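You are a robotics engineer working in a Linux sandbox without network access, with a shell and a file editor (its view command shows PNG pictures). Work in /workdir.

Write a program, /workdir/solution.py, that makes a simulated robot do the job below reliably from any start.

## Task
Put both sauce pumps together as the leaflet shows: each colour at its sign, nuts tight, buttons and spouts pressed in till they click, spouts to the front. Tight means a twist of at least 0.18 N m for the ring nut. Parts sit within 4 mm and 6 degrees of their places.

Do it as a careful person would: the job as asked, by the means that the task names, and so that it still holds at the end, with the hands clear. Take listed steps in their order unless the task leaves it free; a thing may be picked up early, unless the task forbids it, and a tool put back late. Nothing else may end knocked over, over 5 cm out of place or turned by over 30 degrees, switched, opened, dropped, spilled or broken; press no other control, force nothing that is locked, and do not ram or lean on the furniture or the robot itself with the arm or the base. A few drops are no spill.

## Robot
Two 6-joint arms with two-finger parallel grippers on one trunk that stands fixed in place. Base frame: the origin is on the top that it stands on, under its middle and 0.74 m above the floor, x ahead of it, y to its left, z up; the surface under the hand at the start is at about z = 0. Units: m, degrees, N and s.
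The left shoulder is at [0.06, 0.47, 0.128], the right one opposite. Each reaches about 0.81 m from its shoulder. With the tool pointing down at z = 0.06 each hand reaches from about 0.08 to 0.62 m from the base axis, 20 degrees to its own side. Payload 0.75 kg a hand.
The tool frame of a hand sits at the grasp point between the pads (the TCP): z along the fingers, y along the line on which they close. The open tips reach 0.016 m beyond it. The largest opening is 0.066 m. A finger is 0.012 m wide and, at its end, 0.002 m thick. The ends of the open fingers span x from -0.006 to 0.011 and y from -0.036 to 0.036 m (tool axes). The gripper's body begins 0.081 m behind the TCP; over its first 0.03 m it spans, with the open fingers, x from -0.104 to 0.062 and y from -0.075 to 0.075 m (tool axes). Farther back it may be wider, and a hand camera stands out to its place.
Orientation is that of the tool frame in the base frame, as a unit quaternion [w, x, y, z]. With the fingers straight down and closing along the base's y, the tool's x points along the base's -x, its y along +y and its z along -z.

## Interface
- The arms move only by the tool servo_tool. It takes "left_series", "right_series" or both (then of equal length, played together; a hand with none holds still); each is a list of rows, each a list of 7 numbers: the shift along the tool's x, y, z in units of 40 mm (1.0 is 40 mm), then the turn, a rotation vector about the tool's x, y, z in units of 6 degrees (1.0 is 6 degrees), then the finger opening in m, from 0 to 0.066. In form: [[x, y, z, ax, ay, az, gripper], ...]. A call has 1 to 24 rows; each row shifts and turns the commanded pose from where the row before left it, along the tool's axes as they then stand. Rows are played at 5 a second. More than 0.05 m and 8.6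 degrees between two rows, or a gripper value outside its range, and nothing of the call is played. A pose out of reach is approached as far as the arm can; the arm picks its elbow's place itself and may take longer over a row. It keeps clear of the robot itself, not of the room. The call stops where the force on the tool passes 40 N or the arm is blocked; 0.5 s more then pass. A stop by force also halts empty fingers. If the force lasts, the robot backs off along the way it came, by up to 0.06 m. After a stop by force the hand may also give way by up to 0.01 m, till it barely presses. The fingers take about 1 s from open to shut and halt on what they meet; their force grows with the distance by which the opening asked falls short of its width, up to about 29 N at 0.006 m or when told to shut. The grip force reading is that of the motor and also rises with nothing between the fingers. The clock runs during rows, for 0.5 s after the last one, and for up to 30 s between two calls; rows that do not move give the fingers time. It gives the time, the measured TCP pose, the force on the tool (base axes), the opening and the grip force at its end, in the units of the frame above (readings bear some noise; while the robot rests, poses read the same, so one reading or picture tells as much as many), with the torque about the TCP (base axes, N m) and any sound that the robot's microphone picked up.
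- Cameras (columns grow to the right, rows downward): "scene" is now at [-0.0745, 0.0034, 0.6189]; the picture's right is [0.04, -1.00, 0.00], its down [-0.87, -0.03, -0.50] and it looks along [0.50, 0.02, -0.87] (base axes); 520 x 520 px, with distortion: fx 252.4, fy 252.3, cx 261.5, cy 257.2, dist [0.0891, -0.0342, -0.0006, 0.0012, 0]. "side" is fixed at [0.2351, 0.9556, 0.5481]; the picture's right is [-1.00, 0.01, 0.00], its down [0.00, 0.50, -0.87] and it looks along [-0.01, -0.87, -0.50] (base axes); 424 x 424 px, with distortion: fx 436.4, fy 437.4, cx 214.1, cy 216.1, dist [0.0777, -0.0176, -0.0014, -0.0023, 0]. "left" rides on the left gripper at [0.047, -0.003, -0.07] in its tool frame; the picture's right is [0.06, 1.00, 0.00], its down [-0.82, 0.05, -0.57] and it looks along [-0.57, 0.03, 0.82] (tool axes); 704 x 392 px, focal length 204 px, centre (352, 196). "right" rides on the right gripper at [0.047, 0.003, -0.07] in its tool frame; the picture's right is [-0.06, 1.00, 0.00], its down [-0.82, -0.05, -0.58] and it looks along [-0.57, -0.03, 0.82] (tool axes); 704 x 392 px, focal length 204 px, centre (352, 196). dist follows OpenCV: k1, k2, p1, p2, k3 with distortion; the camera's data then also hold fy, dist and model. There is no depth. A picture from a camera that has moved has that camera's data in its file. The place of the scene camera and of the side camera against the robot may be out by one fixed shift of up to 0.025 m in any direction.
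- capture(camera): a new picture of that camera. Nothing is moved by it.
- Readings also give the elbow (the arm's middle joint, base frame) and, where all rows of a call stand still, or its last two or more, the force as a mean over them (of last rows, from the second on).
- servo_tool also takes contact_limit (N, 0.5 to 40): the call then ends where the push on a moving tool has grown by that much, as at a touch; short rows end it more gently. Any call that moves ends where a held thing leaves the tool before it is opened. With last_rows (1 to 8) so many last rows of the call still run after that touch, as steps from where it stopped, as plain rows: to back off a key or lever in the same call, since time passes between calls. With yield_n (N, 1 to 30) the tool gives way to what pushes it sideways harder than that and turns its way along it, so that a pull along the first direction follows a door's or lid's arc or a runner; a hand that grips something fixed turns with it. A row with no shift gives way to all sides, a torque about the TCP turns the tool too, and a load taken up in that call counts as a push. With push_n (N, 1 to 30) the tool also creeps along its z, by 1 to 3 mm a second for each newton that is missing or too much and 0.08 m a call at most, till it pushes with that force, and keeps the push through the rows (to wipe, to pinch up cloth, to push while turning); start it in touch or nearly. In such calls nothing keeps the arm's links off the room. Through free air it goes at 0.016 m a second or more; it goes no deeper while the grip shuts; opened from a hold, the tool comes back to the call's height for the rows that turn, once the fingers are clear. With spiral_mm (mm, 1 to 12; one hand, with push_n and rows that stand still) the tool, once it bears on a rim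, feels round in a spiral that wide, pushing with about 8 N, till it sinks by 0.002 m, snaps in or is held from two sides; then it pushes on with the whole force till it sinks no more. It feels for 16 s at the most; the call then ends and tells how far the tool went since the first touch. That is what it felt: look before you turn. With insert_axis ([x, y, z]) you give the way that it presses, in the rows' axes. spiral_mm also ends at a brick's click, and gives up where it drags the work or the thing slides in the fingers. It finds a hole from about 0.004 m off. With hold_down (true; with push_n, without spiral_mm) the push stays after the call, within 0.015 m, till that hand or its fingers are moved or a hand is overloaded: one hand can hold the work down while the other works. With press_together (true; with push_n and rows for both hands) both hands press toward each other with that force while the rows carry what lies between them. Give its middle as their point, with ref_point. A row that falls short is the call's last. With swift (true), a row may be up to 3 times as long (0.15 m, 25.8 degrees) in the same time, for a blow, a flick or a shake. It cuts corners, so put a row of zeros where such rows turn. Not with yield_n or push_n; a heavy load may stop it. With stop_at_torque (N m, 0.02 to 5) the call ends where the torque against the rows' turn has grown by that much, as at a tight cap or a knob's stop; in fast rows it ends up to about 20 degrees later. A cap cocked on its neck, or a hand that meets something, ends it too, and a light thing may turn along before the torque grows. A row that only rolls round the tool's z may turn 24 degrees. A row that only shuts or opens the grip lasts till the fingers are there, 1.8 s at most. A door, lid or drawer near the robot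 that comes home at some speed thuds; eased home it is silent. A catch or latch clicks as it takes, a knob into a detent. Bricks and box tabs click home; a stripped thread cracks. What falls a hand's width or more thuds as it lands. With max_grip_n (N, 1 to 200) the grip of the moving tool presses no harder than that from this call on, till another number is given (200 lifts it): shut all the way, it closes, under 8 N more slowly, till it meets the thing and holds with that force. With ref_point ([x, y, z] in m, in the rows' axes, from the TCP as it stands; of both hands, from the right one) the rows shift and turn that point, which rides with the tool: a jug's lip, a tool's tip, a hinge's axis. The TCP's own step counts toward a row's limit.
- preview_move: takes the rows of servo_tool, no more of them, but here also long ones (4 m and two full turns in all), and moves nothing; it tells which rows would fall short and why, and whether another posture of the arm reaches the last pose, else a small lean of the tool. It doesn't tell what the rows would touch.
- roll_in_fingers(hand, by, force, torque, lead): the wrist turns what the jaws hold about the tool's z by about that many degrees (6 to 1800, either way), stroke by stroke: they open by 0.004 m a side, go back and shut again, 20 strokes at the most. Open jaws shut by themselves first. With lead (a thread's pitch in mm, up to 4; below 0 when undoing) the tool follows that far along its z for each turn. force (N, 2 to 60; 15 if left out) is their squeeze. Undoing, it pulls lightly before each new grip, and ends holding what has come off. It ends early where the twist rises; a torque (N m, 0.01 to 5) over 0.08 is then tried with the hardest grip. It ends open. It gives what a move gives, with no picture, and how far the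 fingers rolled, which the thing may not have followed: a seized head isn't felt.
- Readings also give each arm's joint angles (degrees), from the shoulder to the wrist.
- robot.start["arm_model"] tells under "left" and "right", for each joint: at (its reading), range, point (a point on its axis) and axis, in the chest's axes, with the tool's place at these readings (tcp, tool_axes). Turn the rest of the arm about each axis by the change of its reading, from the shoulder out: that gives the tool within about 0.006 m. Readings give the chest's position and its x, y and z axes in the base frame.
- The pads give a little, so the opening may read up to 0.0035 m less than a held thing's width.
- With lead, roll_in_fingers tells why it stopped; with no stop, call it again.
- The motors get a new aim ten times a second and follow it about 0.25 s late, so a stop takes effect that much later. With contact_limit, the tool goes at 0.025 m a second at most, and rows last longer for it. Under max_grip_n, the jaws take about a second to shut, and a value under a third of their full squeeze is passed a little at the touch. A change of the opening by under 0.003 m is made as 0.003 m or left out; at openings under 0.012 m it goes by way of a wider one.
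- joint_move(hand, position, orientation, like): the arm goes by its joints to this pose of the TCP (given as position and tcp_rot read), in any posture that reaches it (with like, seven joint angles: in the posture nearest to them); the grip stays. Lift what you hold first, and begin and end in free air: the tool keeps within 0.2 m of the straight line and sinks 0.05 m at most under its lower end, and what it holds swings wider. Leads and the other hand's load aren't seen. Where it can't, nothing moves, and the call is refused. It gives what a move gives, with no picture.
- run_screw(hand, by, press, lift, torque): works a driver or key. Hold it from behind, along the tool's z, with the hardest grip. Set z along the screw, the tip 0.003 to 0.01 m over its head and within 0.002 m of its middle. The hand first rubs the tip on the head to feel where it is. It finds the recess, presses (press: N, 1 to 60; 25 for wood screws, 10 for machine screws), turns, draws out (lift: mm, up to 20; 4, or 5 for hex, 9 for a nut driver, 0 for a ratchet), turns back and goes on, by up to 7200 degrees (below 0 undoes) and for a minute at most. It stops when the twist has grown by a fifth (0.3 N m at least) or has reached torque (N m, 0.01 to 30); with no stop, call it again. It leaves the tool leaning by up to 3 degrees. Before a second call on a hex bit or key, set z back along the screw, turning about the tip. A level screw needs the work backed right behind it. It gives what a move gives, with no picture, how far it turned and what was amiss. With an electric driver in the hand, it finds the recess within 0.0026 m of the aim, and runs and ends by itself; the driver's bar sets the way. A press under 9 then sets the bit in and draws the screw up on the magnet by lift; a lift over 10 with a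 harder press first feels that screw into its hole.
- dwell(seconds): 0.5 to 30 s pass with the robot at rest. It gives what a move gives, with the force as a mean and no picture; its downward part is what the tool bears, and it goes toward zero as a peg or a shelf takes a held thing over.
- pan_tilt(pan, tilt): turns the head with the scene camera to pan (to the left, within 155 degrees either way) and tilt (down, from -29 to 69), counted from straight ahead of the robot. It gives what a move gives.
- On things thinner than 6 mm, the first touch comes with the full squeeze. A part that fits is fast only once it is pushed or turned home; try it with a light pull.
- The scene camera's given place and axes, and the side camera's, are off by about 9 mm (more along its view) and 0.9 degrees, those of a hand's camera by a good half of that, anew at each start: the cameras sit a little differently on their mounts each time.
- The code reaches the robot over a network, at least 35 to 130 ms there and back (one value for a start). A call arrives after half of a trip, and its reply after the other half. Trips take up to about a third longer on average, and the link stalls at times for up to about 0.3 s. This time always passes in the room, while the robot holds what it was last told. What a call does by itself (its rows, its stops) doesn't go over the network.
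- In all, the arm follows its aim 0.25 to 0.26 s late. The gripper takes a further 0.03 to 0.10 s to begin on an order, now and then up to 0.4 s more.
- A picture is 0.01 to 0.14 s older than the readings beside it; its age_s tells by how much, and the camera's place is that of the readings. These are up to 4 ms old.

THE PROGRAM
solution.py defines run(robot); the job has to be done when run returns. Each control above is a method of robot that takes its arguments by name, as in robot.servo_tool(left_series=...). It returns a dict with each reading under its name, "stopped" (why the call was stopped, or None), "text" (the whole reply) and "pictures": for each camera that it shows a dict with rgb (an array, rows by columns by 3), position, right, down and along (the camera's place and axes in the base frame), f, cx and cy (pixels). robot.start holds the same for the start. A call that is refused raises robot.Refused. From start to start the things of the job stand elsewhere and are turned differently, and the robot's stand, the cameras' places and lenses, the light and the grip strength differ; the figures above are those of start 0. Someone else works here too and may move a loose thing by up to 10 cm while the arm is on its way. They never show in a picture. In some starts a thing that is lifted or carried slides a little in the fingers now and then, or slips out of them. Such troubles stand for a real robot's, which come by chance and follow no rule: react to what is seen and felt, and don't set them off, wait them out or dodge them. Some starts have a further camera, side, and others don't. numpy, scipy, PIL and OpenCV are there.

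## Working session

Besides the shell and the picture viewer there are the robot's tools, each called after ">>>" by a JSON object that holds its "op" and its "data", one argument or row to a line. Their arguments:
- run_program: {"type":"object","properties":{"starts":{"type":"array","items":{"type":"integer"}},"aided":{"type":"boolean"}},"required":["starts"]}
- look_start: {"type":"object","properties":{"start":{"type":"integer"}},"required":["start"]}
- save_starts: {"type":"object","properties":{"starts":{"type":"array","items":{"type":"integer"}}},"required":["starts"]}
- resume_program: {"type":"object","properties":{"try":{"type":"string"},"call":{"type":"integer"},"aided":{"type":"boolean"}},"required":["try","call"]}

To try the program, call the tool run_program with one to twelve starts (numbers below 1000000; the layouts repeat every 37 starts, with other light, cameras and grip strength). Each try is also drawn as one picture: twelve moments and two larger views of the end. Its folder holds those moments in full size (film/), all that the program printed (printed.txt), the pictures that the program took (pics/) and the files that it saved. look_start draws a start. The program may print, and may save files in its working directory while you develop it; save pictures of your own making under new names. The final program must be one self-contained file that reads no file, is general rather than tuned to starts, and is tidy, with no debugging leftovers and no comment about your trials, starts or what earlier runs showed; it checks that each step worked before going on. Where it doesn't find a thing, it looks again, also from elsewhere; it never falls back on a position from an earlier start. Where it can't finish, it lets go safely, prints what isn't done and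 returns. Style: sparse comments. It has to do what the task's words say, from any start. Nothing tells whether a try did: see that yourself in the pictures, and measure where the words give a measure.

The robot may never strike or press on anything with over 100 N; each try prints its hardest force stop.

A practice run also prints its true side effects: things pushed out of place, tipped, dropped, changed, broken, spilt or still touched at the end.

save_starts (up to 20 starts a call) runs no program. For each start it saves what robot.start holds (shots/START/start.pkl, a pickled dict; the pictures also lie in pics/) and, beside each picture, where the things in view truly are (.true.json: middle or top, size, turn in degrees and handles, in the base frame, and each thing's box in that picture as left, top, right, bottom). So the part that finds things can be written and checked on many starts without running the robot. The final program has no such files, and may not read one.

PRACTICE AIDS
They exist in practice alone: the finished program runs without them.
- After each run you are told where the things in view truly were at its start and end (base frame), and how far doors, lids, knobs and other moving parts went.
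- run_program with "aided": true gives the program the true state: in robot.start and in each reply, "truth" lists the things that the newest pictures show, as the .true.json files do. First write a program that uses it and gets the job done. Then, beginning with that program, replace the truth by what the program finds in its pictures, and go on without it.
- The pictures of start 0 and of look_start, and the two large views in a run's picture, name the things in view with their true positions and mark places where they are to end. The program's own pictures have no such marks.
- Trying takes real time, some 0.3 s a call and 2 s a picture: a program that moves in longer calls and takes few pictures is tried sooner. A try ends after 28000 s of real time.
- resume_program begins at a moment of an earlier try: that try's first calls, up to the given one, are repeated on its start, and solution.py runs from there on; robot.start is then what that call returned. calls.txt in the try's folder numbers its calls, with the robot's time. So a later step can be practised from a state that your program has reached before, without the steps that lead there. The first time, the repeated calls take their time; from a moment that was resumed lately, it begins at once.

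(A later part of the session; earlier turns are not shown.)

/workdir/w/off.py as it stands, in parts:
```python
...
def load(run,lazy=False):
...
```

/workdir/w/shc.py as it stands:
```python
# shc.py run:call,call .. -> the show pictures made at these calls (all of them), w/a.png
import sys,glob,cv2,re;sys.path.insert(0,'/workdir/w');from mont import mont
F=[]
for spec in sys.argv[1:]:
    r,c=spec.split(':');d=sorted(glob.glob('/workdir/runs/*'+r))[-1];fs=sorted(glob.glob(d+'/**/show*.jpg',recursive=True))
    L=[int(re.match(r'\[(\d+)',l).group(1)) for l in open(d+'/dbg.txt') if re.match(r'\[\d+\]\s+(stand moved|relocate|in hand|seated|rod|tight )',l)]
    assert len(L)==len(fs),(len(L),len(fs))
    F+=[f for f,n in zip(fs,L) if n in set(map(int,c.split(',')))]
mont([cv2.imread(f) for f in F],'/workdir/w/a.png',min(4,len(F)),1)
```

>>> {"op": "run_program", "data": {
  "starts": [32,34,36,29,40,44],
  "aided": true
}}

```text
start 32: the program ran to its end; ended at 3834 s after 1929 calls; force stops 0; side effects: sp knob0 on the floor; picture: runs/036_start32/film.png
truly, at the start (base frame, m): sauce stand middle [0.314, -0.029, 0.071], turned -99.0 degrees; pump barrel middle [0.412, 0.382, 0.054], turned -86.0 degrees; pump spring middle [0.364, 0.274, 0.033], turned 152.0 degrees; red plunger middle [0.384, -0.37, 0.04], turned 104.0 degrees; pump barrel middle [0.454, -0.324, 0.054], turned -143.0 degrees; valve ball middle [0.224, -0.396, 0.008], turned -132.0 degrees; pump spring middle [0.301, -0.426, 0.033], turned -75.0 degrees; yellow plunger middle [0.206, 0.273, 0.032], turned -128.0 degrees; ring nut middle [0.289, 0.359, 0.022], turned -86.0 degrees; red pump button middle [0.295, 0.283, 0.022], turned -86.0 degrees; spout middle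 [0.395, 0.204, 0.044], turned -86.0 degrees; ring nut middle [0.308, -0.249, 0.022], turned -92.0 degrees; yellow pump button middle [0.306, -0.326, 0.022], turned -92.0 degrees; spout middle [0.397, -0.415, 0.043], turned -92.0 degrees; purple parts tray middle [0.361, -0.326, 0.015], turned -92.0 degrees; grey parts tray middle [0.349, 0.289, 0.015], turned -86.0 degrees
truly, at the end (base frame, m): sauce stand middle [0.314, -0.029, 0.071], turned -99.0 degrees; pump barrel middle [0.338, 0.027, 0.107], turned -126.0 degrees; pump spring middle [0.338, 0.027, 0.096], turned 145.0 degrees; red plunger middle [0.338, 0.027, 0.153], turned -121.0 degrees; pump barrel middle [0.32, -0.091, 0.107], turned -138.0 degrees; pump spring middle [0.32, -0.091, 0.096], turned -25.0 degrees; yellow plunger middle [0.32, -0.091, 0.153], turned 126.0 degrees; ring nut middle [0.338, 0.028, 0.143], turned -66.0 degrees; red pump button middle [-0.459, -0.146, -0.721], turned -168.0 degrees; spout middle [0.395, 0.204, 0.043], turned -86.0 degrees; ring nut middle [0.32, -0.091, 0.143], turned 1.0 degrees; yellow pump button middle [0.32, -0.091, 0.188], turned -62.0 degrees; spout middle [0.397, -0.415, 0.044], turned -92.0 degrees; purple parts tray middle [0.361, -0.326, 0.015], turned -92.0 degrees; grey parts tray middle [0.349, 0.289, 0.015], turned -86.0 degrees; sauce pump leaflet middle [0.603, 0.372, 0.133], turned -92.0 degrees
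Trying again: forced
Trying again: forced
Trying again: the red button does not show in its seat
Trying again: the red button does not show in its seat
Trying again: the red button does not show in its seat
Trying again: the red button does not show in its seat
Trying again: the red button does not show in its seat
UNDONE [('button', 'red')]

start 34: the program ran to its end; ended at 1843 s after 1093 calls; force stops 26, the hardest at 40 N; side effects: sp plunger1 is still touched; sp nut0 does not stay where it was left; picture: runs/036_start34/film.png
truly, at the start (base frame, m): sauce stand middle [0.297, 0.013, 0.071], turned -15.0 degrees; pump barrel middle [0.435, 0.282, 0.054], turned 59.0 degrees; valve ball middle [0.212, 0.226, 0.019], turned 122.0 degrees; pump spring middle [0.352, 0.326, 0.033], turned -106.0 degrees; red plunger middle [0.43, -0.295, 0.04], turned -22.0 degrees; pump barrel middle [0.28, -0.366, 0.054], turned 173.0 degrees; valve ball middle [0.206, -0.226, 0.008], turned -174.0 degrees; pump spring middle [0.348, -0.19, 0.033], turned -159.0 degrees; yellow plunger middle [0.327, 0.264, 0.04], turned -102.0 degrees; ring nut middle [0.294, 0.373, 0.022], turned -97.0 degrees; red pump button middle [0.284, 0.297, 0.022], turned -97.0 degrees; spout middle [0.367, 0.199, 0.044], turned -97.0 degrees; ring nut middle [0.283, -0.207, 0.022], turned -94.0 degrees; yellow pump button middle [0.277, -0.284, 0.022], turned -94.0 degrees; spout middle [0.366, -0.376, 0.044], turned -94.0 degrees; purple parts tray middle [0.332, -0.286, 0.015], turned -94.0 degrees
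truly, at the end (base frame, m): sauce stand middle [0.347, -0.061, 0.074], turned -46.0 degrees; pump barrel middle [0.316, -0.009, 0.111], turned -32.0 degrees; valve ball middle [0.317, -0.008, 0.077], turned 144.0 degrees; pump spring middle [0.398, -0.095, 0.1], turned -131.0 degrees; red plunger middle [0.314, -0.011, 0.157], turned -19.0 degrees; pump barrel middle [0.398, -0.096, 0.111], turned 66.0 degrees; yellow plunger middle [0.394, -0.099, 0.174], turned -116.0 degrees; ring nut middle [0.397, -0.097, 0.147], turned -101.0 degrees; red pump button middle [0.284, 0.297, 0.022], turned -97.0 degrees; spout middle [0.366, 0.199, 0.044], turned -97.0 degrees; ring nut middle [0.314, -0.01, 0.147], turned -136.0 degrees; yellow pump button middle [0.134, -0.351, 0.014], turned 50.0 degrees; spout middle [0.357, -0.403, 0.044], turned -97.0 degrees; yellow t-shirt middle [0.568, 0.017, 0.038], its own corners (two of the hem, then the upper outer ends) [[0.653, 0.006, 0.002], [0.563, -0.01, 0.002], [0.55, 0.117, 0.001], [0.625, -0.058, 0.002]], the middle of its top edge [0.479, 0.078, 0.001], 17% lying open; purple parts tray middle [0.328, -0.312, 0.015], turned -96.0 degrees; grey parts tray middle [0.339, 0.292, 0.015], turned -97.0 degrees
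Trying again: forced
Trying again: forced
Trying again: the yellow button is not where it was
Trying again: the yellow button does not go in
Trying again: the yellow button has left the fingers
Trying again: the arm was stopped on its way
UNDONE [('button', 'red')]

start 36: the program ran to its end; ended at 2038 s after 1085 calls; force stops 2, the hardest at 40 N; side effects: none; picture: runs/036_start36/film.png
truly, at the start (base frame, m): sauce stand middle [0.21, -0.02, 0.071], turned 8.0 degrees; pump barrel middle [0.371, 0.347, 0.054], turned 11.0 degrees; valve ball middle [0.449, 0.343, 0.016], turned -59.0 degrees; pump spring middle [0.387, 0.205, 0.033], turned 104.0 degrees; red plunger middle [0.342, -0.274, 0.04], turned 116.0 degrees; pump barrel middle [0.472, -0.175, 0.046], turned -56.0 degrees; valve ball middle [0.402, -0.561, 0.008], turned -49.0 degrees; pump spring middle [0.406, -0.242, 0.033], turned 95.0 degrees; yellow plunger middle [0.412, 0.266, 0.04], turned -174.0 degrees; ring nut middle [0.282, 0.34, 0.022], turned 114.0 degrees; red pump button middle [0.295, 0.265, 0.022], turned -60.0 degrees; spout middle [0.397, 0.167, 0.044], turned -90.0 degrees; ring nut middle [0.285, -0.235, 0.022], turned -90.0 degrees; yellow pump button middle [0.285, -0.312, 0.022], turned -90.0 degrees; spout middle [0.379, -0.398, 0.044], turned -90.0 degrees; grey parts tray middle [0.357, 0.255, 0.015], turned -90.0 degrees
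truly, at the end (base frame, m): sauce stand middle [0.21, -0.02, 0.071], turned 7.0 degrees; pump barrel middle [0.268, 0.003, 0.107], turned -32.0 degrees; valve ball middle [0.268, 0.003, 0.073], turned -144.0 degrees; pump spring middle [0.269, 0.003, 0.096], turned 119.0 degrees; red plunger middle [0.149, -0.012, 0.153], turned 153.0 degrees; pump barrel middle [0.149, -0.012, 0.107], turned 2.0 degrees; yellow plunger middle [0.268, 0.003, 0.153], turned 146.0 degrees; ring nut middle [0.268, 0.003, 0.143], turned 127.0 degrees; red pump button middle [0.149, -0.012, 0.188], turned -112.0 degrees; spout middle [0.397, 0.167, 0.044], turned -90.0 degrees; ring nut middle [0.149, -0.013, 0.143], turned -94.0 degrees; yellow pump button middle [0.268, 0.003, 0.188], turned -40.0 degrees; spout middle [0.306, -0.029, 0.142], turned -45.0 degrees; purple parts tray middle [0.34, -0.31, 0.015], turned -90.0 degrees; grey parts tray middle [0.357, 0.255, 0.015], turned -90.0 degrees; sauce pump leaflet middle [0.604, 0.363, 0.133], turned -93.0 degrees
Trying again: forced
Trying again: forced
Trying again: forced
Trying again: the spout is not where it was
Trying again: the spout is not where it was
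Trying again: the spout does not go in
Trying again: the spout is not where it was
UNDONE [('spout', 'red')]

start 29: the program ran to its end; ended at 2098 s after 1262 calls; force stops 3, the hardest at 40 N; side effects: none; picture: runs/036_start29/film.png
truly, at the start (base frame, m): sauce stand middle [0.231, 0.035, 0.071], turned 8.0 degrees; pump barrel middle [0.387, 0.379, 0.054], turned -134.0 degrees; valve ball middle [0.37, 0.28, 0.016], turned -46.0 degrees; pump spring middle [0.445, 0.262, 0.033], turned 32.0 degrees; red plunger middle [0.206, -0.152, 0.032], turned 87.0 degrees; pump barrel middle [0.369, -0.205, 0.054], turned 5.0 degrees; valve ball middle [0.434, -0.39, 0.008], turned -143.0 degrees; pump spring middle [0.444, -0.215, 0.033], turned 70.0 degrees; yellow plunger middle [0.243, 0.382, 0.041], turned 84.0 degrees; ring nut middle [0.299, 0.342, 0.022], turned 90.0 degrees; red pump button middle [0.292, 0.282, 0.022], turned -90.0 degrees; spout middle [0.387, 0.197, 0.044], turned -90.0 degrees; ring nut middle [0.298, -0.191, 0.022], turned -86.0 degrees; yellow pump button middle [0.304, -0.268, 0.022], turned -86.0 degrees; spout middle [0.405, -0.347, 0.044], turned -86.0 degrees; grey parts tray middle [0.347, 0.285, 0.015], turned -90.0 degrees
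truly, at the end (base frame, m): sauce stand middle [0.231, 0.035, 0.071], turned 9.0 degrees; pump barrel middle [0.289, 0.06, 0.107], turned -173.0 degrees; pump spring middle [0.288, 0.059, 0.096], turned 42.0 degrees; red plunger middle [0.17, 0.042, 0.153], turned 94.0 degrees; pump barrel middle [0.17, 0.042, 0.107], turned 49.0 degrees; pump spring middle [0.17, 0.042, 0.096], turned 92.0 degrees; yellow plunger middle [0.289, 0.06, 0.153], turned 45.0 degrees; ring nut middle [0.288, 0.059, 0.143], turned 102.0 degrees; red pump button middle [0.292, 0.282, 0.022], turned -90.0 degrees; spout middle [0.387, 0.197, 0.044], turned -90.0 degrees; ring nut middle [0.17, 0.041, 0.143], turned -126.0 degrees; yellow pump button middle [0.098, -0.159, 0.014], turned 115.0 degrees; spout middle [0.405, -0.347, 0.044], turned -86.0 degrees; grey parts tray middle [0.347, 0.285, 0.015], turned -90.0 degrees; purple parts tray middle [0.359, -0.262, 0.015], turned -86.0 degrees; sauce pump leaflet middle [0.604, 0.404, 0.133], turned -93.0 degrees
Trying again: the spring is not where it was
Trying again: forced
Trying again: forced
Trying again: the seat is out of reach
Trying again: the yellow button does not go in
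Trying again: the yellow button does not go in
Trying again: the yellow button does not go in
UNDONE [('button', 'red')]

start 40: the program ran to its end; ended at 4030 s after 1973 calls; force stops 0; side effects: none; picture: runs/036_start40/film.png
truly, at the start (base frame, m): sauce stand middle [0.268, 0.034, 0.071], turned 169.0 degrees; pump barrel middle [0.369, 0.314, 0.054], turned 1.0 degrees; valve ball middle [0.371, 0.264, 0.016], turned 5.0 degrees; pump spring middle [0.435, 0.319, 0.033], turned -176.0 degrees; red plunger middle [0.45, -0.256, 0.04], turned -59.0 degrees; pump barrel middle [0.361, -0.199, 0.054], turned 46.0 degrees; valve ball middle [0.356, -0.261, 0.016], turned -81.0 degrees; pump spring middle [0.357, -0.304, 0.033], turned 73.0 degrees; yellow plunger middle [0.358, 0.408, 0.04], turned 149.0 degrees; ring nut middle [0.289, 0.386, 0.022], turned -88.0 degrees; red pump button middle [0.311, 0.308, 0.022], turned -96.0 degrees; spout middle [0.39, 0.227, 0.044], turned -88.0 degrees; ring nut middle [0.286, -0.242, 0.022], turned -77.0 degrees; yellow pump button middle [0.303, -0.317, 0.022], turned -77.0 degrees; spout middle [0.415, -0.379, 0.044], turned -77.0 degrees; purple parts tray middle [0.356, -0.302, 0.015], turned -77.0 degrees
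truly, at the end (base frame, m): sauce stand middle [0.268, 0.034, 0.071], turned 169.0 degrees; pump barrel middle [0.206, 0.031, 0.107], turned -53.0 degrees; valve ball middle [0.206, 0.031, 0.073], turned -115.0 degrees; pump spring middle [0.206, 0.03, 0.096], turned 124.0 degrees; red plunger middle [0.324, 0.008, 0.153], turned -30.0 degrees; pump barrel middle [0.324, 0.008, 0.107], turned 62.0 degrees; pump spring middle [0.324, 0.008, 0.096], turned 98.0 degrees; yellow plunger middle [0.206, 0.031, 0.153], turned 90.0 degrees; ring nut middle [0.206, 0.031, 0.143], turned -94.0 degrees; red pump button middle [0.361, 0.255, 0.025], turned -102.0 degrees; spout middle [0.39, 0.227, 0.044], turned -88.0 degrees; ring nut middle [0.324, 0.008, 0.143], turned -118.0 degrees; yellow pump button middle [0.206, 0.031, 0.188], turned -41.0 degrees; spout middle [0.415, -0.379, 0.044], turned -77.0 degrees; grey parts tray middle [0.347, 0.313, 0.015], turned -88.0 degrees; purple parts tray middle [0.356, -0.302, 0.015], turned -77.0 degrees
Trying again: forced
Trying again: the fingers have missed the nut
Trying again: forced
Trying again: the red button does not show in its seat
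Trying again: the red button does not show in its seat
Trying again: the red button does not show in its seat
Trying again: the red button does not show in its seat
Trying again: the red button does not show in its seat
UNDONE [('button', 'red')]

start 44: the program ran to its end; ended at 2363 s after 1096 calls; force stops 0; side effects: none; picture: runs/036_start44/film.png
truly, at the start (base frame, m): sauce stand middle [0.246, -0.086, 0.071], turned 168.0 degrees; pump barrel middle [0.36, 0.169, 0.054], turned -109.0 degrees; valve ball middle [0.309, 0.071, 0.016], turned -126.0 degrees; pump spring middle [0.362, 0.295, 0.025], turned -71.0 degrees; red plunger middle [0.299, -0.544, 0.032], turned -14.0 degrees; pump barrel middle [0.447, -0.324, 0.054], turned 115.0 degrees; valve ball middle [0.207, -0.277, 0.008], turned -7.0 degrees; pump spring middle [0.473, -0.541, 0.025], turned -113.0 degrees; yellow plunger middle [0.421, 0.13, 0.04], turned -88.0 degrees; ring nut middle [0.292, 0.233, 0.022], turned -88.0 degrees; red pump button middle [0.295, 0.167, 0.022], turned 168.0 degrees; spout middle [0.392, 0.073, 0.044], turned -88.0 degrees; ring nut middle [0.311, -0.327, 0.022], turned -90.0 degrees; yellow pump button middle [0.31, -0.404, 0.022], turned -90.0 degrees; spout middle [0.404, -0.491, 0.044], turned -90.0 degrees; grey parts tray middle [0.35, 0.16, 0.015], turned -88.0 degrees
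truly, at the end (base frame, m): sauce stand middle [0.246, -0.086, 0.071], turned 168.0 degrees; pump barrel middle [0.184, -0.088, 0.107], turned -141.0 degrees; pump spring middle [0.184, -0.088, 0.096], turned -61.0 degrees; red plunger middle [0.301, -0.112, 0.153], turned 60.0 degrees; pump barrel middle [0.301, -0.113, 0.107], turned 161.0 degrees; yellow plunger middle [0.184, -0.088, 0.153], turned -111.0 degrees; ring nut middle [0.184, -0.089, 0.143], turned -81.0 degrees; red pump button middle [0.301, -0.112, 0.188], turned -162.0 degrees; spout middle [0.392, 0.073, 0.044], turned -88.0 degrees; ring nut middle [0.302, -0.113, 0.143], turned -116.0 degrees; yellow pump button middle [0.184, -0.089, 0.188], turned -38.0 degrees; spout middle [0.43, -0.377, 0.016], turned 100.0 degrees; purple parts tray middle [0.365, -0.403, 0.015], turned -90.0 degrees; grey parts tray middle [0.35, 0.16, 0.015], turned -88.0 degrees; sauce pump leaflet middle [0.605, 0.264, 0.133], turned -90.0 degrees
Trying again: forced
Trying again: forced
Trying again: forced
Trying again: the spout is not where it was
Trying again: the fingers have missed the spout
Trying again: the spout is not where it was
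Trying again: there is no way to bring the spout
UNDONE [('spout', 'red')]
```

```bash
cd /workdir; for s in 32 34 36 29 40 44; do echo "== $s"; grep -hE "PLAN|FORCED|TROUBLE|LOOKED|DETOUR|Traceback|Error|DONE|MEM|take .*lying|heard': 'thud, " runs/036_start$s/dbg.txt | grep -v EXTRA | uniq -f1 | cut -c1-230; done
```

```text
== 32
[0] PLAN {'nut': 0.4883652079588904, 'button': 0.41281320849990155, 'spout': 0.5038382254161877}
[273] FORCED DROP nut [0.38 0.24 0.13]
[275] TROUBLE forced
[350] LOOKED 33 {} but71 but76 nut61 nut49 spo50 spo47
[557] FORCED DROP red button [0.36 0.19 0.13]
[559] TROUBLE forced
[823] LOOKED 33 {'red button': 1} but75 spo50 spo46
[856] TROUBLE the red button does not show in its seat
[1115] LOOKED 34 {'red button': 1} spo52 spo47
[1123] TROUBLE the red button does not show in its seat
[1379] LOOKED 32 {'red button': 1} spo49 spo47
[1389] TROUBLE the red button does not show in its seat
[1649] LOOKED 33 {'red button': 1} spo51 spo47
[1658] TROUBLE the red button does not show in its seat
[1918] LOOKED 33 {'red button': 1} spo51 spo48
[1927] TROUBLE the red button does not show in its seat
[1929] DONE 3834.1 [('button', 'red'), ('spout', 'red'), ('spout', 'yellow')]
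[1929] MEM 443 CPU 239
== 34
[0] PLAN {'nut': 0, 'button': 0.5942947017303161, 'spout': 0.7673533000395601}
[268] FORCED DROP nut [0.3  0.37 0.05]
[270] TROUBLE forced
[339] LOOKED 30 {} but65 but67 nut58 nut38 spo48 spo41
[532] FORCED DROP yellow button [ 0.35 -0.11  0.16]
[534] TROUBLE forced
[609] LOOKED 32 {} but60 but62(t12 [ 420. -297.   11.] ERR 1,2,-2 t12/63) spo52 spo43
[612] TROUBLE the yellow button is not where it was
[692] LOOKED 34 {} but72 but56(t15 [ 420. -296.   12.] ERR 0,2,-1 t15/63) spo52 spo44
[976] TROUBLE the yellow button does not go in
[1078] TROUBLE the yellow button has left the fingers
[1081] TROUBLE the arm was stopped on its way
[1093] DONE 1842.7 [('button', 'red'), ('button', 'yellow'), ('spout', 'red'), ('spout', 'yellow')]
[1093] MEM 405 CPU 175
== 36
[0] PLAN {'nut': 0, 'button': 0, 'spout': 0.40598742233364826}
[263] FORCED DROP nut [0.28 0.34 0.05]
[265] TROUBLE forced
[342] LOOKED 33 {} but64 but76 nut47 nut43 spo51 spo42
[544] FORCED DROP yellow button [ 0.29 -0.31  0.05]
[546] TROUBLE forced
[622] LOOKED 33 {} but71 but77 spo55 spo43
[679] FORCED DROP spout [ 0.43 -0.26  0.1 ]
[681] TROUBLE forced
[758] LOOKED 33 {} spo45 spo48(t99 [ 430. -232.   27.] ERR 0,1,5 t99/93)
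[758] DETOUR? inf 7.7
[758] take right spout tilt 7 [ 0.43 -0.23  0.03] lying
[775] DETOUR? 6.6 3.1
[775] take right spout tilt 57 [ 0.3  -0.21  0.03] lying
[778] TROUBLE the spout is not where it was
[859] LOOKED 34 {} spo43 spo46(t95 [ 381. -178.   17.] ERR 7,1,-1 t95/95)
[859] DETOUR? 10.1 6.7
[859] take right spout tilt 51 [ 0.38 -0.18  0.02] lying
[861] TROUBLE the spout is not where it was
[937] LOOKED 33 {} spo46 spo45(t94 [ 384. -179.   19.] ERR 6,1,-1 t94/95)
[937] DETOUR? 7.6 4.0
[937] take right spout tilt 51 [ 0.38 -0.18  0.02] lying
[1067] TROUBLE the spout does not go in
[1081] TROUBLE the spout is not where it was
[1085] DONE 2037.7 [('spout', 'red'), ('spout', 'yellow')]
[1085] MEM 398 CPU 290
== 29
[0] PLAN {'nut': 0, 'button': 0.5159820062710121, 'spout': 0}
[169] TROUBLE the spring is not where it was
[246] LOOKED 32 {} but72 but70 plu55 plu44(t9 [240. 379.  11.] ERR 1,-0,1 t9/9) nut64 nut51 spo52 spo47 spr44 spr44
[351] FORCED DROP nut [ 0.3  -0.19  0.05]
[353] TROUBLE forced
[433] LOOKED 34 {} but74 but67 nut63 nut51 spo51 spo51
[639] FORCED DROP yellow button [ 0.34 -0.11  0.15]
[641] TROUBLE forced
[720] LOOKED 34 {} but74 but56 spo50 spo50
[817] TROUBLE the seat is out of reach
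[978] TROUBLE the yellow button does not go in
[1262] DONE 2097.7 [('button', 'red'), ('button', 'yellow'), ('spout', 'red'), ('spout', 'yellow')]
[1262] MEM 396 CPU 144
== 40
[0] PLAN {'nut': 0, 'button': 0.2011471762288123, 'spout': 0.6489096000291937}
[269] FORCED DROP nut [ 0.29 -0.24  0.05]
[271] TROUBLE forced
[349] LOOKED 33 {} but68 but78 nut64 nut55 spo53 spo46
[381] TROUBLE the fingers have missed the nut
[456] LOOKED 33 {} but71 but79 nut59 spo53 spo47
[636] FORCED DROP red button [0.34 0.27 0.09]
[638] TROUBLE forced
[892] LOOKED 33 {'red button': 1} but72 spo52 spo45
[927] TROUBLE the red button does not show in its seat
[1183] LOOKED 33 {'red button': 1} spo53 spo51
[1191] TROUBLE the red button does not show in its seat
[1448] LOOKED 34 {'red button': 1} spo54 spo46
[1456] TROUBLE the red button does not show in its seat
[1702] LOOKED 33 {'red button': 1} spo51 spo48
[1710] TROUBLE the red button does not show in its seat
[1963] LOOKED 32 {'red button': 1} spo53 spo48
[1971] TROUBLE the red button does not show in its seat
[1973] DONE 4029.6 [('button', 'red'), ('spout', 'red'), ('spout', 'yellow')]
[1973] MEM 446 CPU 275
== 44
[0] PLAN {'nut': 0, 'button': 0, 'spout': 0.2497380759019173}
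[286] FORCED DROP nut [0.29 0.23 0.05]
[288] TROUBLE forced
[365] LOOKED 33 {} but67 but75 nut58 nut50 spo51 spo41
[571] FORCED DROP red button [0.3  0.17 0.05]
[573] TROUBLE forced
[645] LOOKED 31 {} but71 but76 spo48 spo41
[710] FORCED DROP spout [ 0.46 -0.41  0.08]
[712] TROUBLE forced
[786] LOOKED 32 {} spo44 spo44(t93 [ 398. -420.   21.] ERR 0,-2,2 t93/95)
[786] take right spout tilt 50 [ 0.4  -0.42  0.02] lying
[788] TROUBLE the spout is not where it was
[862] LOOKED 31 {} spo46(t93 [ 399. -420.   22.] ERR 0,-2,2 t93/95) spo37
[862] take right spout tilt 50 [ 0.4  -0.42  0.02] lying
[870] TROUBLE the fingers have missed the spout
[984] LOOKED 31 {} spo39 spo29(t95 [ 395. -365.   23.] ERR 15,-7,2 t95/95)
[984] DETOUR? inf 3.7
[984] take right spout tilt 45 [ 0.4  -0.37  0.02] lying
[987] TROUBLE the spout is not where it was
[1090] LOOKED 34 {} spo40 spo39(t12 [-137. -719.    8.] ERR -524,-334,19 t12/95)
[1090] DETOUR? inf inf
[1090] TROUBLE there is no way to bring the spout
[1096] DONE 2362.7 [('spout', 'red'), ('spout', 'yellow')]
[1096] MEM 417 CPU 619
```

```bash
cd /workdir; awk '/^\[692\]/{f=1} f{print}' runs/036_start34/dbg.txt | grep -v "EXTRA {'stops so far" | sed 's/  */ /g' | cut -c1-135 | head -48; echo; awk '/^\[720\]/{f=1} f{print}' runs/036_start29/dbg.txt | grep -v "EXTRA {'stops so far" | sed 's/  */ /g' | cut -c1-135 | head -24;  awk '/^\[349\]/{f=1} f{print}' runs/036_start40/dbg.txt | sed 's/  */ /g' | cut -c1-135 | head -24 | tail -8
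```

```text
[692] LOOKED 34 {} but72 but56(t15 [ 420. -296. 12.] ERR 0,2,-1 t15/63) spo52 spo44
[692] STEP button yellow 0.7 [0.2, 0.7]
[692] take right yellow button tilt 1 [ 0.42 -0.3 0.01] 
[695] relocate [ 5. -2.48 -0.04] score 0.29
[704] miss [0.42 0.57 1.8 ] width 35.7 ERR -2,2,-1 t15/61
[707] in hand [-0. 0.19 -0. ] [ 0.02 0.01 -0.03] score 0.10 width 35.7 ERR -1,2,-1 t15/61
[709] in hand MOVED [ 1.74 0.04 12.03] [-0.01 0.06 0.02] score 0.13 width 35.7 ERR 2,1,-13 t7/55
[709] stand moved [ 0.37 -0.16 -0.08] -0.2 score 0.55 n 147
[711] in hand [ 1.92 0.3 12. ] [-0.04 0.2 0.05] score 0.12 width 35.7 ERR 2,1,-13 t6/54
[711] stand moved [ 0.58 -0.02 -0.21] -0.1 score 0.58 n 157
[715] hone [ 0.02 -0.14 0.06] lean 0.2
[716] in hand [ 1.89 0.15 12.01] [-0.03 0.17 0.04] score 0.05 width 35.7 ERR 2,3,-13 t0/49
[718] in hand [ 1.93 -0.07 12. ] [-0.02 0.14 0.03] score 0.08 width 35.7 ERR 2,2,-13 t2/51
[718] sunk [ 0.36 0.28 -9.21] [ 9.8 14.9 7.3]
[719] press 6 [359.95 12.11 175.07] [ 6.3 12.6 16.7] [ 0.03 0. 0.45 0.18 -0.16 0.02]
[720] press 10 [358.85 11.51 174.38] [-10.5 -15.1 2.3] [ 0.09 0.36 -0.13 0.18 0.54 0.01]
[721] press 14 [359.12 11.99 174.04] [-6.5 -9.1 7.3] [ 0.1 0.37 -0.06 0.16 0.36 0.01]
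[722] press 18 [359.18 12.44 173.78] [ 6.4 10.8 22.6] [0.13 0.3 0.14 0.13 0.12 0.02]
[723] press 22 [358.91 11.78 173.39] [-6. -7.3 12.5] [0.13 0.17 0.44 0.11 0.09 0.02]
[724] press 26 [358.49 11.6 172.85] [-10.4 -15.7 9.2] [ 0.12 -0.2 1.22 0.2 -0.39 -0.07]
[725] STOP servo_tool stopped in row 2 (right hand): the force on the tool passed its limit at 40 N (the readings are from after the st
[725] press 30 [358.58 12.62 173.09] [ 9.3 15.5 11.7] [ 0.17 -0.38 1.56 0.18 -0.86 -0.06]
[726] BLOCKED
[728] in hand [ 1.8 -0.41 12.03] [-0. -0.05 0.03] score 0.05 width 35.4 ERR 3,3,-13 t0/50
[732] hone [-0.47 0.22 2.99] lean 0.3
[733] in hand [ 1.75 -0.61 12.05] [ 0.01 -0.15 0.03] score 0.05 width 35.4 ERR 2,3,-12 t0/50
[735] in hand [ 1.73 -0.57 12.05] [ 0.01 -0.19 0.03] score 0.06 width 35.4 ERR 3,2,-13 t1/52
[735] sunk [ 1.19 -1.23 -9.14] [ -8.9 -15. -10.4]
[736] press 6 [361.58 10.49 174.54] [1.8 1.2 8.7] [0.01 0.26 0.09 0.03 0.03 0.03]
[737] press 10 [361.3 10.76 174.32] [ 9.6 14.8 19.8] [0.02 0.29 0.09 0.11 0.02 0.04]
[738] press 14 [361.2 10.65 174.03] [11.3 16.7 24.7] [ 0.02 0.14 0.41 0.11 -0.18 0.04]
[739] press 18 [360.57 10.18 173.72] [ 1.7 3.4 16.8] [ 0.04 0.11 0.51 0.14 -0.07 0.05]
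[740] press 22 [360.06 9.67 173.26] [ -8.4 -12.8 8.7] [0.04 0.08 0.62 0.16 0.03 0.05]
[741] press 26 [359.91 9.63 172.9 ] [-2. -1.9 15.2] [ 0.04 -0.24 1.29 0.19 -0.45 0.05]
[742] press 30 [359.88 9.3 172.76] [-2.1 -1.7 21. ] [ 0.04 -0.21 1.24 0.16 -0.34 0.04]
[743] STOP servo_tool stopped in row 2 (right hand): the force on the tool passed its limit at 40 N (the readings are from after the st
[743] press 34 [360.15 9.9 172.95] [5.6 8.6 6.9] [ 0.08 -0.28 1.37 0.1 -0.6 0.05]
[744] BLOCKED
[746] in hand MOVED [-0.05 0.28 0.01] [ 0.03 -0.06 0.03] score 0.05 width 35.2 ERR 2,2,-1 t1/50
[750] hone [0.13 0.02 1.26] lean 0.3
[751] in hand [-0.07 0.26 0.02] [ 0.02 -0.02 0.03] score 0.04 width 35.2 ERR 2,2,-1 t0/52
[754] in hand MOVED [ 2.57 -0.03 5.17] [0.01 5.84 0.01] score 0.14 width 35.2 ERR 3,2,-7 t7/52
[754] sunk [-2.23 -3.93 -7.54] [-10.8 -15.6 -6.9]
[755] press 6 [358.43 7.66 179.28] [ -8.8 -12.7 2.3] [-0.02 0.01 -0.02 0.05 0.05 -0.01]
[756] press 10 [358.46 7.65 179.29] [-6.7 -9.8 6.9] [-0.01 0.01 -0.02 -0. 0.05 -0. ]
[757] press 14 [358.44 7.59 179.2 ] [ -9.6 -13.9 5.3] [-0.03 0.01 -0.01 0.05 0.06 -0.01]
[758] press 18 [358.53 7.58 179.15] [-3.6 -5.6 14.3] [-0.03 -0.12 0.25 0.04 -0.16 -0.01]
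[759] press 22 [358.43 7.11 179.07] [-5.8 -9.9 12.7] [-0. 0.02 -0.02 -0.07 0.17 -0.01]

[720] LOOKED 34 {} but74 but56 spo50 spo50
[720] STEP button yellow 1.5 [0.2, 1.5]
[720] take right yellow button tilt 14 [ 0.42 -0.11 -0.01] 
[722] relocate [ 0.16 1.3 -0.05] score 0.45
[727] miss [-0.79 -0.67 0.22] width 36.3 ERR -2,1,-6 t1/180
[730] in hand [-0.13 0.01 0.03] [ 0.02 -0.11 -0.01] score 0.19 width 36.3 ERR -1,2,-6 t0/180
[733] in hand [-0.2 0.13 0.06] [-0. -0.25 0. ] score 0.18 width 36.3 ERR -1,-1,-5 t1/177
[733] stand moved [-0.13 0.71 -0.32] 0.1 score 0.51 n 86
[738] hone [-0.35 -0.07 -2.24] lean 0.3
[739] in hand [-0.03 0.13 0.01] [-0. 0.01 0. ] score 0.12 width 36.3 ERR -2,-2,-5 t0/179
[742] in hand [ 0.08 0.05 -0.02] [-0.01 -0.27 0.01] score 0.14 width 36.3 ERR -1,-3,-5 t1/179
[742] sunk [-0.25 -0.02 -4.97] [ 6.8 13.1 9.3]
[743] press 6 [289.64 58.03 179.58] [ 7.6 15.7 18.9] [ 0. -0.18 0.4 0.02 -0.4 -0. ]
[744] press 10 [289.65 57.7 179.5 ] [ 8.4 18.8 22.7] [ 0.04 -0.45 0.92 -0.11 -0.7 0.07]
[745] press 14 [289.41 57.15 179.53] [ -5.1 -12.5 6.1] [ 0.02 -0.45 0.9 -0.08 -0.53 0.07]
[746] press 18 [289.56 57.18 179.53] [ -6.8 -14.4 6.4] [ 0.07 -0.5 0.99 -0.22 -0.62 0.08]
[747] press 22 [289.36 57.16 179.41] [ -8.4 -18.5 7.4] [ 0.04 -0.13 0.3 -0.11 -0.09 0.04]
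[748] press 26 [289.44 57.41 179.4 ] [ 0.4 1.2 21. ] [ 0.04 -0.07 0.21 -0.11 -0.1 0.04]
[749] press 30 [289.46 57.59 179.27] [ 5.3 10.7 29.1] [ 0.05 -0.1 0.29 -0.11 -0.19 0.09]
[750] STOP servo_tool stopped in row 2 (right hand): the force on the tool passed its limit at 40 N (the readings are from after the st
[750] press 34 [289.83 58.32 179.72] [ 9.9 21.9 13.5] [ 0.04 -0.22 0.47 -0.11 -0.54 0.05]
[751] BLOCKED
[753] in hand [-0.29 0.04 0.08] [ 0.01 -0.17 0. ] score 0.17 width 36.3 ERR -1,-2,-6 t1/178
[761] hone [-0.14 -0.43 2.63] lean 0.8
[372] T ring nut [324. 8. 152.] tilt 0 dyaw 83 stand [268. 34. 71.] 169.0
[372] STATE 372
[372] STEP nut yellow 0.7 [0.7]
[372] take left nut tilt 1 [0.29 0.39 0.01] 
[375] relocate [-0.01 0.26 -0.15] score 0.47
[380] miss [-0.5 0.33 -1.52] width 0.0 ERR -93,-11,-0 t1/0
[381] TROUBLE the fingers have missed the nut
[456] LOOKED 33 {} but71 but79 nut59 spo53 spo47
```

```bash
cd /workdir; cat > w/t47.py <<'X'
# true states of a part over a try: run name
import sys,glob,pickle
for spec in sys.argv[2:]:
    d=sorted(glob.glob('/workdir/runs/*'+spec))[-1];D=pickle.load(open(d+'/log.pkl','rb'));last={}
    for i,c in enumerate(D['calls']):
        T=c[2].get('truth');T=T['things'] if isinstance(T,dict) else T
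        for t in T or []:
            if sys.argv[1] in t['name'] and t['centre'][2]<0.04 and t['tilt']>4:
                k=(t['name'],tuple(round(x,2) for x in t['centre']),round(t['tilt']/5))
                if k not in last: last[k]=1;print(spec,i,t['name'],t['centre'],t['tilt'],t['yaw'])
X
python3 w/t47.py button 036_start34 036_start29 036_start40 036_start32 | head -30; python3 w/t47.py spout 036_start36 036_start44 | head -20
```

```text
036_start34 532 yellow pump button [0.419, -0.293, 0.026] 68 74.0
036_start34 533 yellow pump button [0.415, -0.297, 0.025] 63 66.0
036_start34 703 yellow pump button [0.417, -0.297, 0.025] 61 74.0
036_start34 1076 yellow pump button [0.134, -0.351, 0.014] 180 50.0
036_start29 639 yellow pump button [0.415, -0.11, 0.014] 180 -98.0
036_start29 726 yellow pump button [0.416, -0.11, 0.014] 180 -98.0
036_start29 820 yellow pump button [0.098, -0.162, 0.02] 169 112.0
036_start29 823 yellow pump button [0.099, -0.162, 0.014] 180 112.0
036_start29 1106 yellow pump button [0.098, -0.159, 0.02] 166 114.0
036_start29 1251 yellow pump button [0.098, -0.16, 0.019] 178 116.0
036_start40 636 red pump button [0.361, 0.255, 0.025] 63 -102.0
036_start32 557 red pump button [0.129, -0.049, 0.019] 91 -70.0
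036_start32 558 red pump button [-0.323, -0.116, -0.721] 88 18.0
036_start32 559 red pump button [-0.459, -0.146, -0.721] 90 -168.0
036_start36 679 spout [0.437, -0.188, 0.012] 95 83.0
036_start36 769 spout [0.348, -0.228, 0.026] 93 -4.0
036_start36 771 spout [0.348, -0.227, 0.019] 94 -2.0
036_start44 710 spout [0.428, -0.378, 0.016] 95 103.0
036_start44 868 spout [0.43, -0.377, 0.015] 90 -164.0
```

```bash
cd /workdir; awk '/^\[758\]/{f=1} f{print}' runs/036_start36/dbg.txt | grep -v "EXTRA {'stops so far" | grep -v "press" | sed 's/  */ /g' | cut -c1-135 | head -62; python3 w/shc.py 036_start36:760,770,778,861,939,940,948,951 036_start44:788,864,987
```

```text
[758] LOOKED 33 {} spo45 spo48(t99 [ 430. -232. 27.] ERR 0,1,5 t99/93)
[758] DETOUR? inf 7.7
[758] STEP spout yellow 7.7 [1.5, 2.0, inf, inf]
[758] take right spout tilt 7 [ 0.43 -0.23 0.03] lying
[760] relocate [-0.36 -0.05 -0.08] score 0.42
[763] miss [ 0.41 0.31 -0.84] width 9.6 ERR 1,3,4 t99/93
[766] in hand [ 0.02 -0.1 -0.1 ] [ 0.21 0.16 -0.13] score 0.14 width 9.6 ERR 1,1,2 t100/94
[769] in hand [ 0.02 -0.58 0.04] [-0.08 -0.08 -0.77] score 0.16 width 9.6 ERR 1,1,3 t100/94
[771] in hand [-0.05 -0.42 -0.02] [-0.03 0.05 -0.72] score 0.14 width 9.6 ERR 1,1,3 t100/93
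[772] set down [-0.96 1.21 -2.11] tilt 5
[775] relocate [-2.15 -0.68 0.01] score 0.31
[775] DETOUR? 6.6 3.1
[775] STEP spout red 6.6 [1.5, 2.0, 6.6, inf]
[775] take right spout tilt 57 [ 0.3 -0.21 0.03] lying
[778] relocate [-0.84 1.29 -0.06] score 0.13
[778] TROUBLE the spout is not where it was
[859] LOOKED 34 {} spo43 spo46(t95 [ 381. -178. 17.] ERR 7,1,-1 t95/95)
[859] DETOUR? 10.1 6.7
[859] STEP spout yellow 10.1 [1.1, 1.5, 13.6, 10.1]
[859] take right spout tilt 51 [ 0.38 -0.18 0.02] lying
[861] relocate [ 0.04 -2.13 -0.09] score 0.08
[861] TROUBLE the spout is not where it was
[937] LOOKED 33 {} spo46 spo45(t94 [ 384. -179. 19.] ERR 6,1,-1 t94/95)
[937] DETOUR? 7.6 4.0
[937] STEP spout yellow 7.6 [1.8, 2.3, 12.2, 7.6]
[937] take right spout tilt 51 [ 0.38 -0.18 0.02] lying
[939] relocate [ 1.23 -3.84 -0.11] score 0.08
[945] miss [ 0.03 0.47 -0.12] width 10.1 ERR 5,2,-1 t94/94
[948] in hand [-0.23 0.58 -0.37] [-4.74 -0.58 3.62] score 0.23 width 10.1 ERR 6,1,1 t95/94
[951] in hand MOVED [-4.82 -0.26 5.02] [-0.45 0.24 0.49] score 0.24 width 10.1 ERR 1,6,-6 t3/12
[951] stand moved [-1. -0.15 0.02] 0.0 score 0.47 n 77
[953] in hand [-4.83 -0.57 5.03] [-0.71 0.37 0.91] score 0.25 width 10.1 ERR 1,4,-7 t9/22
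[953] stand moved [-0.93 -0.4 0.28] 0.1 score 0.47 n 110
[956] hone [0.42 0.29 0.69] lean 0.6
[957] in hand [-4.8 -0.6 5.06] [-0.5 0.34 0.65] score 0.24 width 10.1 ERR 2,7,-7 t0/16
[959] in hand MOVED [2.87 0.35 2.4 ] [ 1.42 6.72 -1.72] score 0.35 width 10.1 ERR 3,6,1 t5/17
[959] sunk [ 2.4 -0.21 -2.36] [ 1.3 -0.2 -0.5]
[959] BLOCKED
[961] in hand [3.09 0.65 2.57] [ 1.38 7. -1.8 ] score 0.35 width 10.1 ERR 3,5,1 t5/16
[963] hone [ 0.51 -0.11 0.73] lean 0.7
[964] in hand [3.16 0.61 2.61] [ 1.48 7.24 -1.96] score 0.32 width 10.1 ERR 4,5,0 t0/17
[966] in hand [3.08 0.61 2.56] [ 1.43 7.13 -1.96] score 0.33 width 10.1 ERR 3,6,1 t1/18
[966] sunk [-1.76 0.67 -9.19] [ 0.6 -1.3 -1.8]
[978] STOP servo_tool stopped in row 2 (right hand): the force on the tool passed its limit at 40 N (the readings are from after the st
[979] BLOCKED
[981] in hand [3.21 0.68 2.65] [ 1.61 7.21 -2.08] score 0.33 width 10.1 ERR 4,4,-0 t2/20
[983] hone [0.21 0.36 2.31] lean 0.4
[984] in hand [3.41 0.57 2.8 ] [ 1.67 7.47 -2.09] score 0.36 width 10.1 ERR 4,5,-0 t0/17
[986] in hand [3.6 0.58 2.93] [ 1.69 7.62 -2.04] score 0.33 width 10.1 ERR 4,5,0 t0/19
[986] sunk [ 0.79 0.54 -9.32] [ 0.1 -1.3 -3.4]
[998] STOP servo_tool stopped in row 2 (right hand): the force on the tool passed its limit at 40 N (the readings are from after the st
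[999] BLOCKED
[1001] in hand [3.64 0.66 2.96] [ 1.62 7.6 -2.08] score 0.35 width 10.1 ERR 4,5,-1 t2/20
[1004] hone [-0.09 -0.05 2.65] lean 0.7
[1005] in hand [3.55 0.61 2.9 ] [ 1.71 7.52 -2.08] score 0.35 width 10.1 ERR 4,5,0 t0/18
[1007] in hand [3.41 0.68 2.81] [ 1.8 7.42 -2.13] score 0.35 width 10.1 ERR 4,5,-1 t1/19
[1007] sunk [-2.39 0.36 -9.05] [ 0.8 -1.5 -1.6]
[1020] BLOCKED
[1022] in hand [3.37 0.73 2.78] [ 1.76 7.31 -2.2 ] score 0.32 width 9.9 ERR 4,5,-1 t2/21
[1025] hone [ 0.33 -0.19 1.4 ] lean 0.5
[1026] in hand [3.36 0.67 2.77] [ 1.87 7.33 -2.27] score 0.31 width 9.9 ERR 5,5,-0 t0/18
[1028] in hand [3.16 0.71 2.62] [ 1.9 7.19 -2.37] score 0.34 width 9.9 ERR 3,5,-0 t1/19
```

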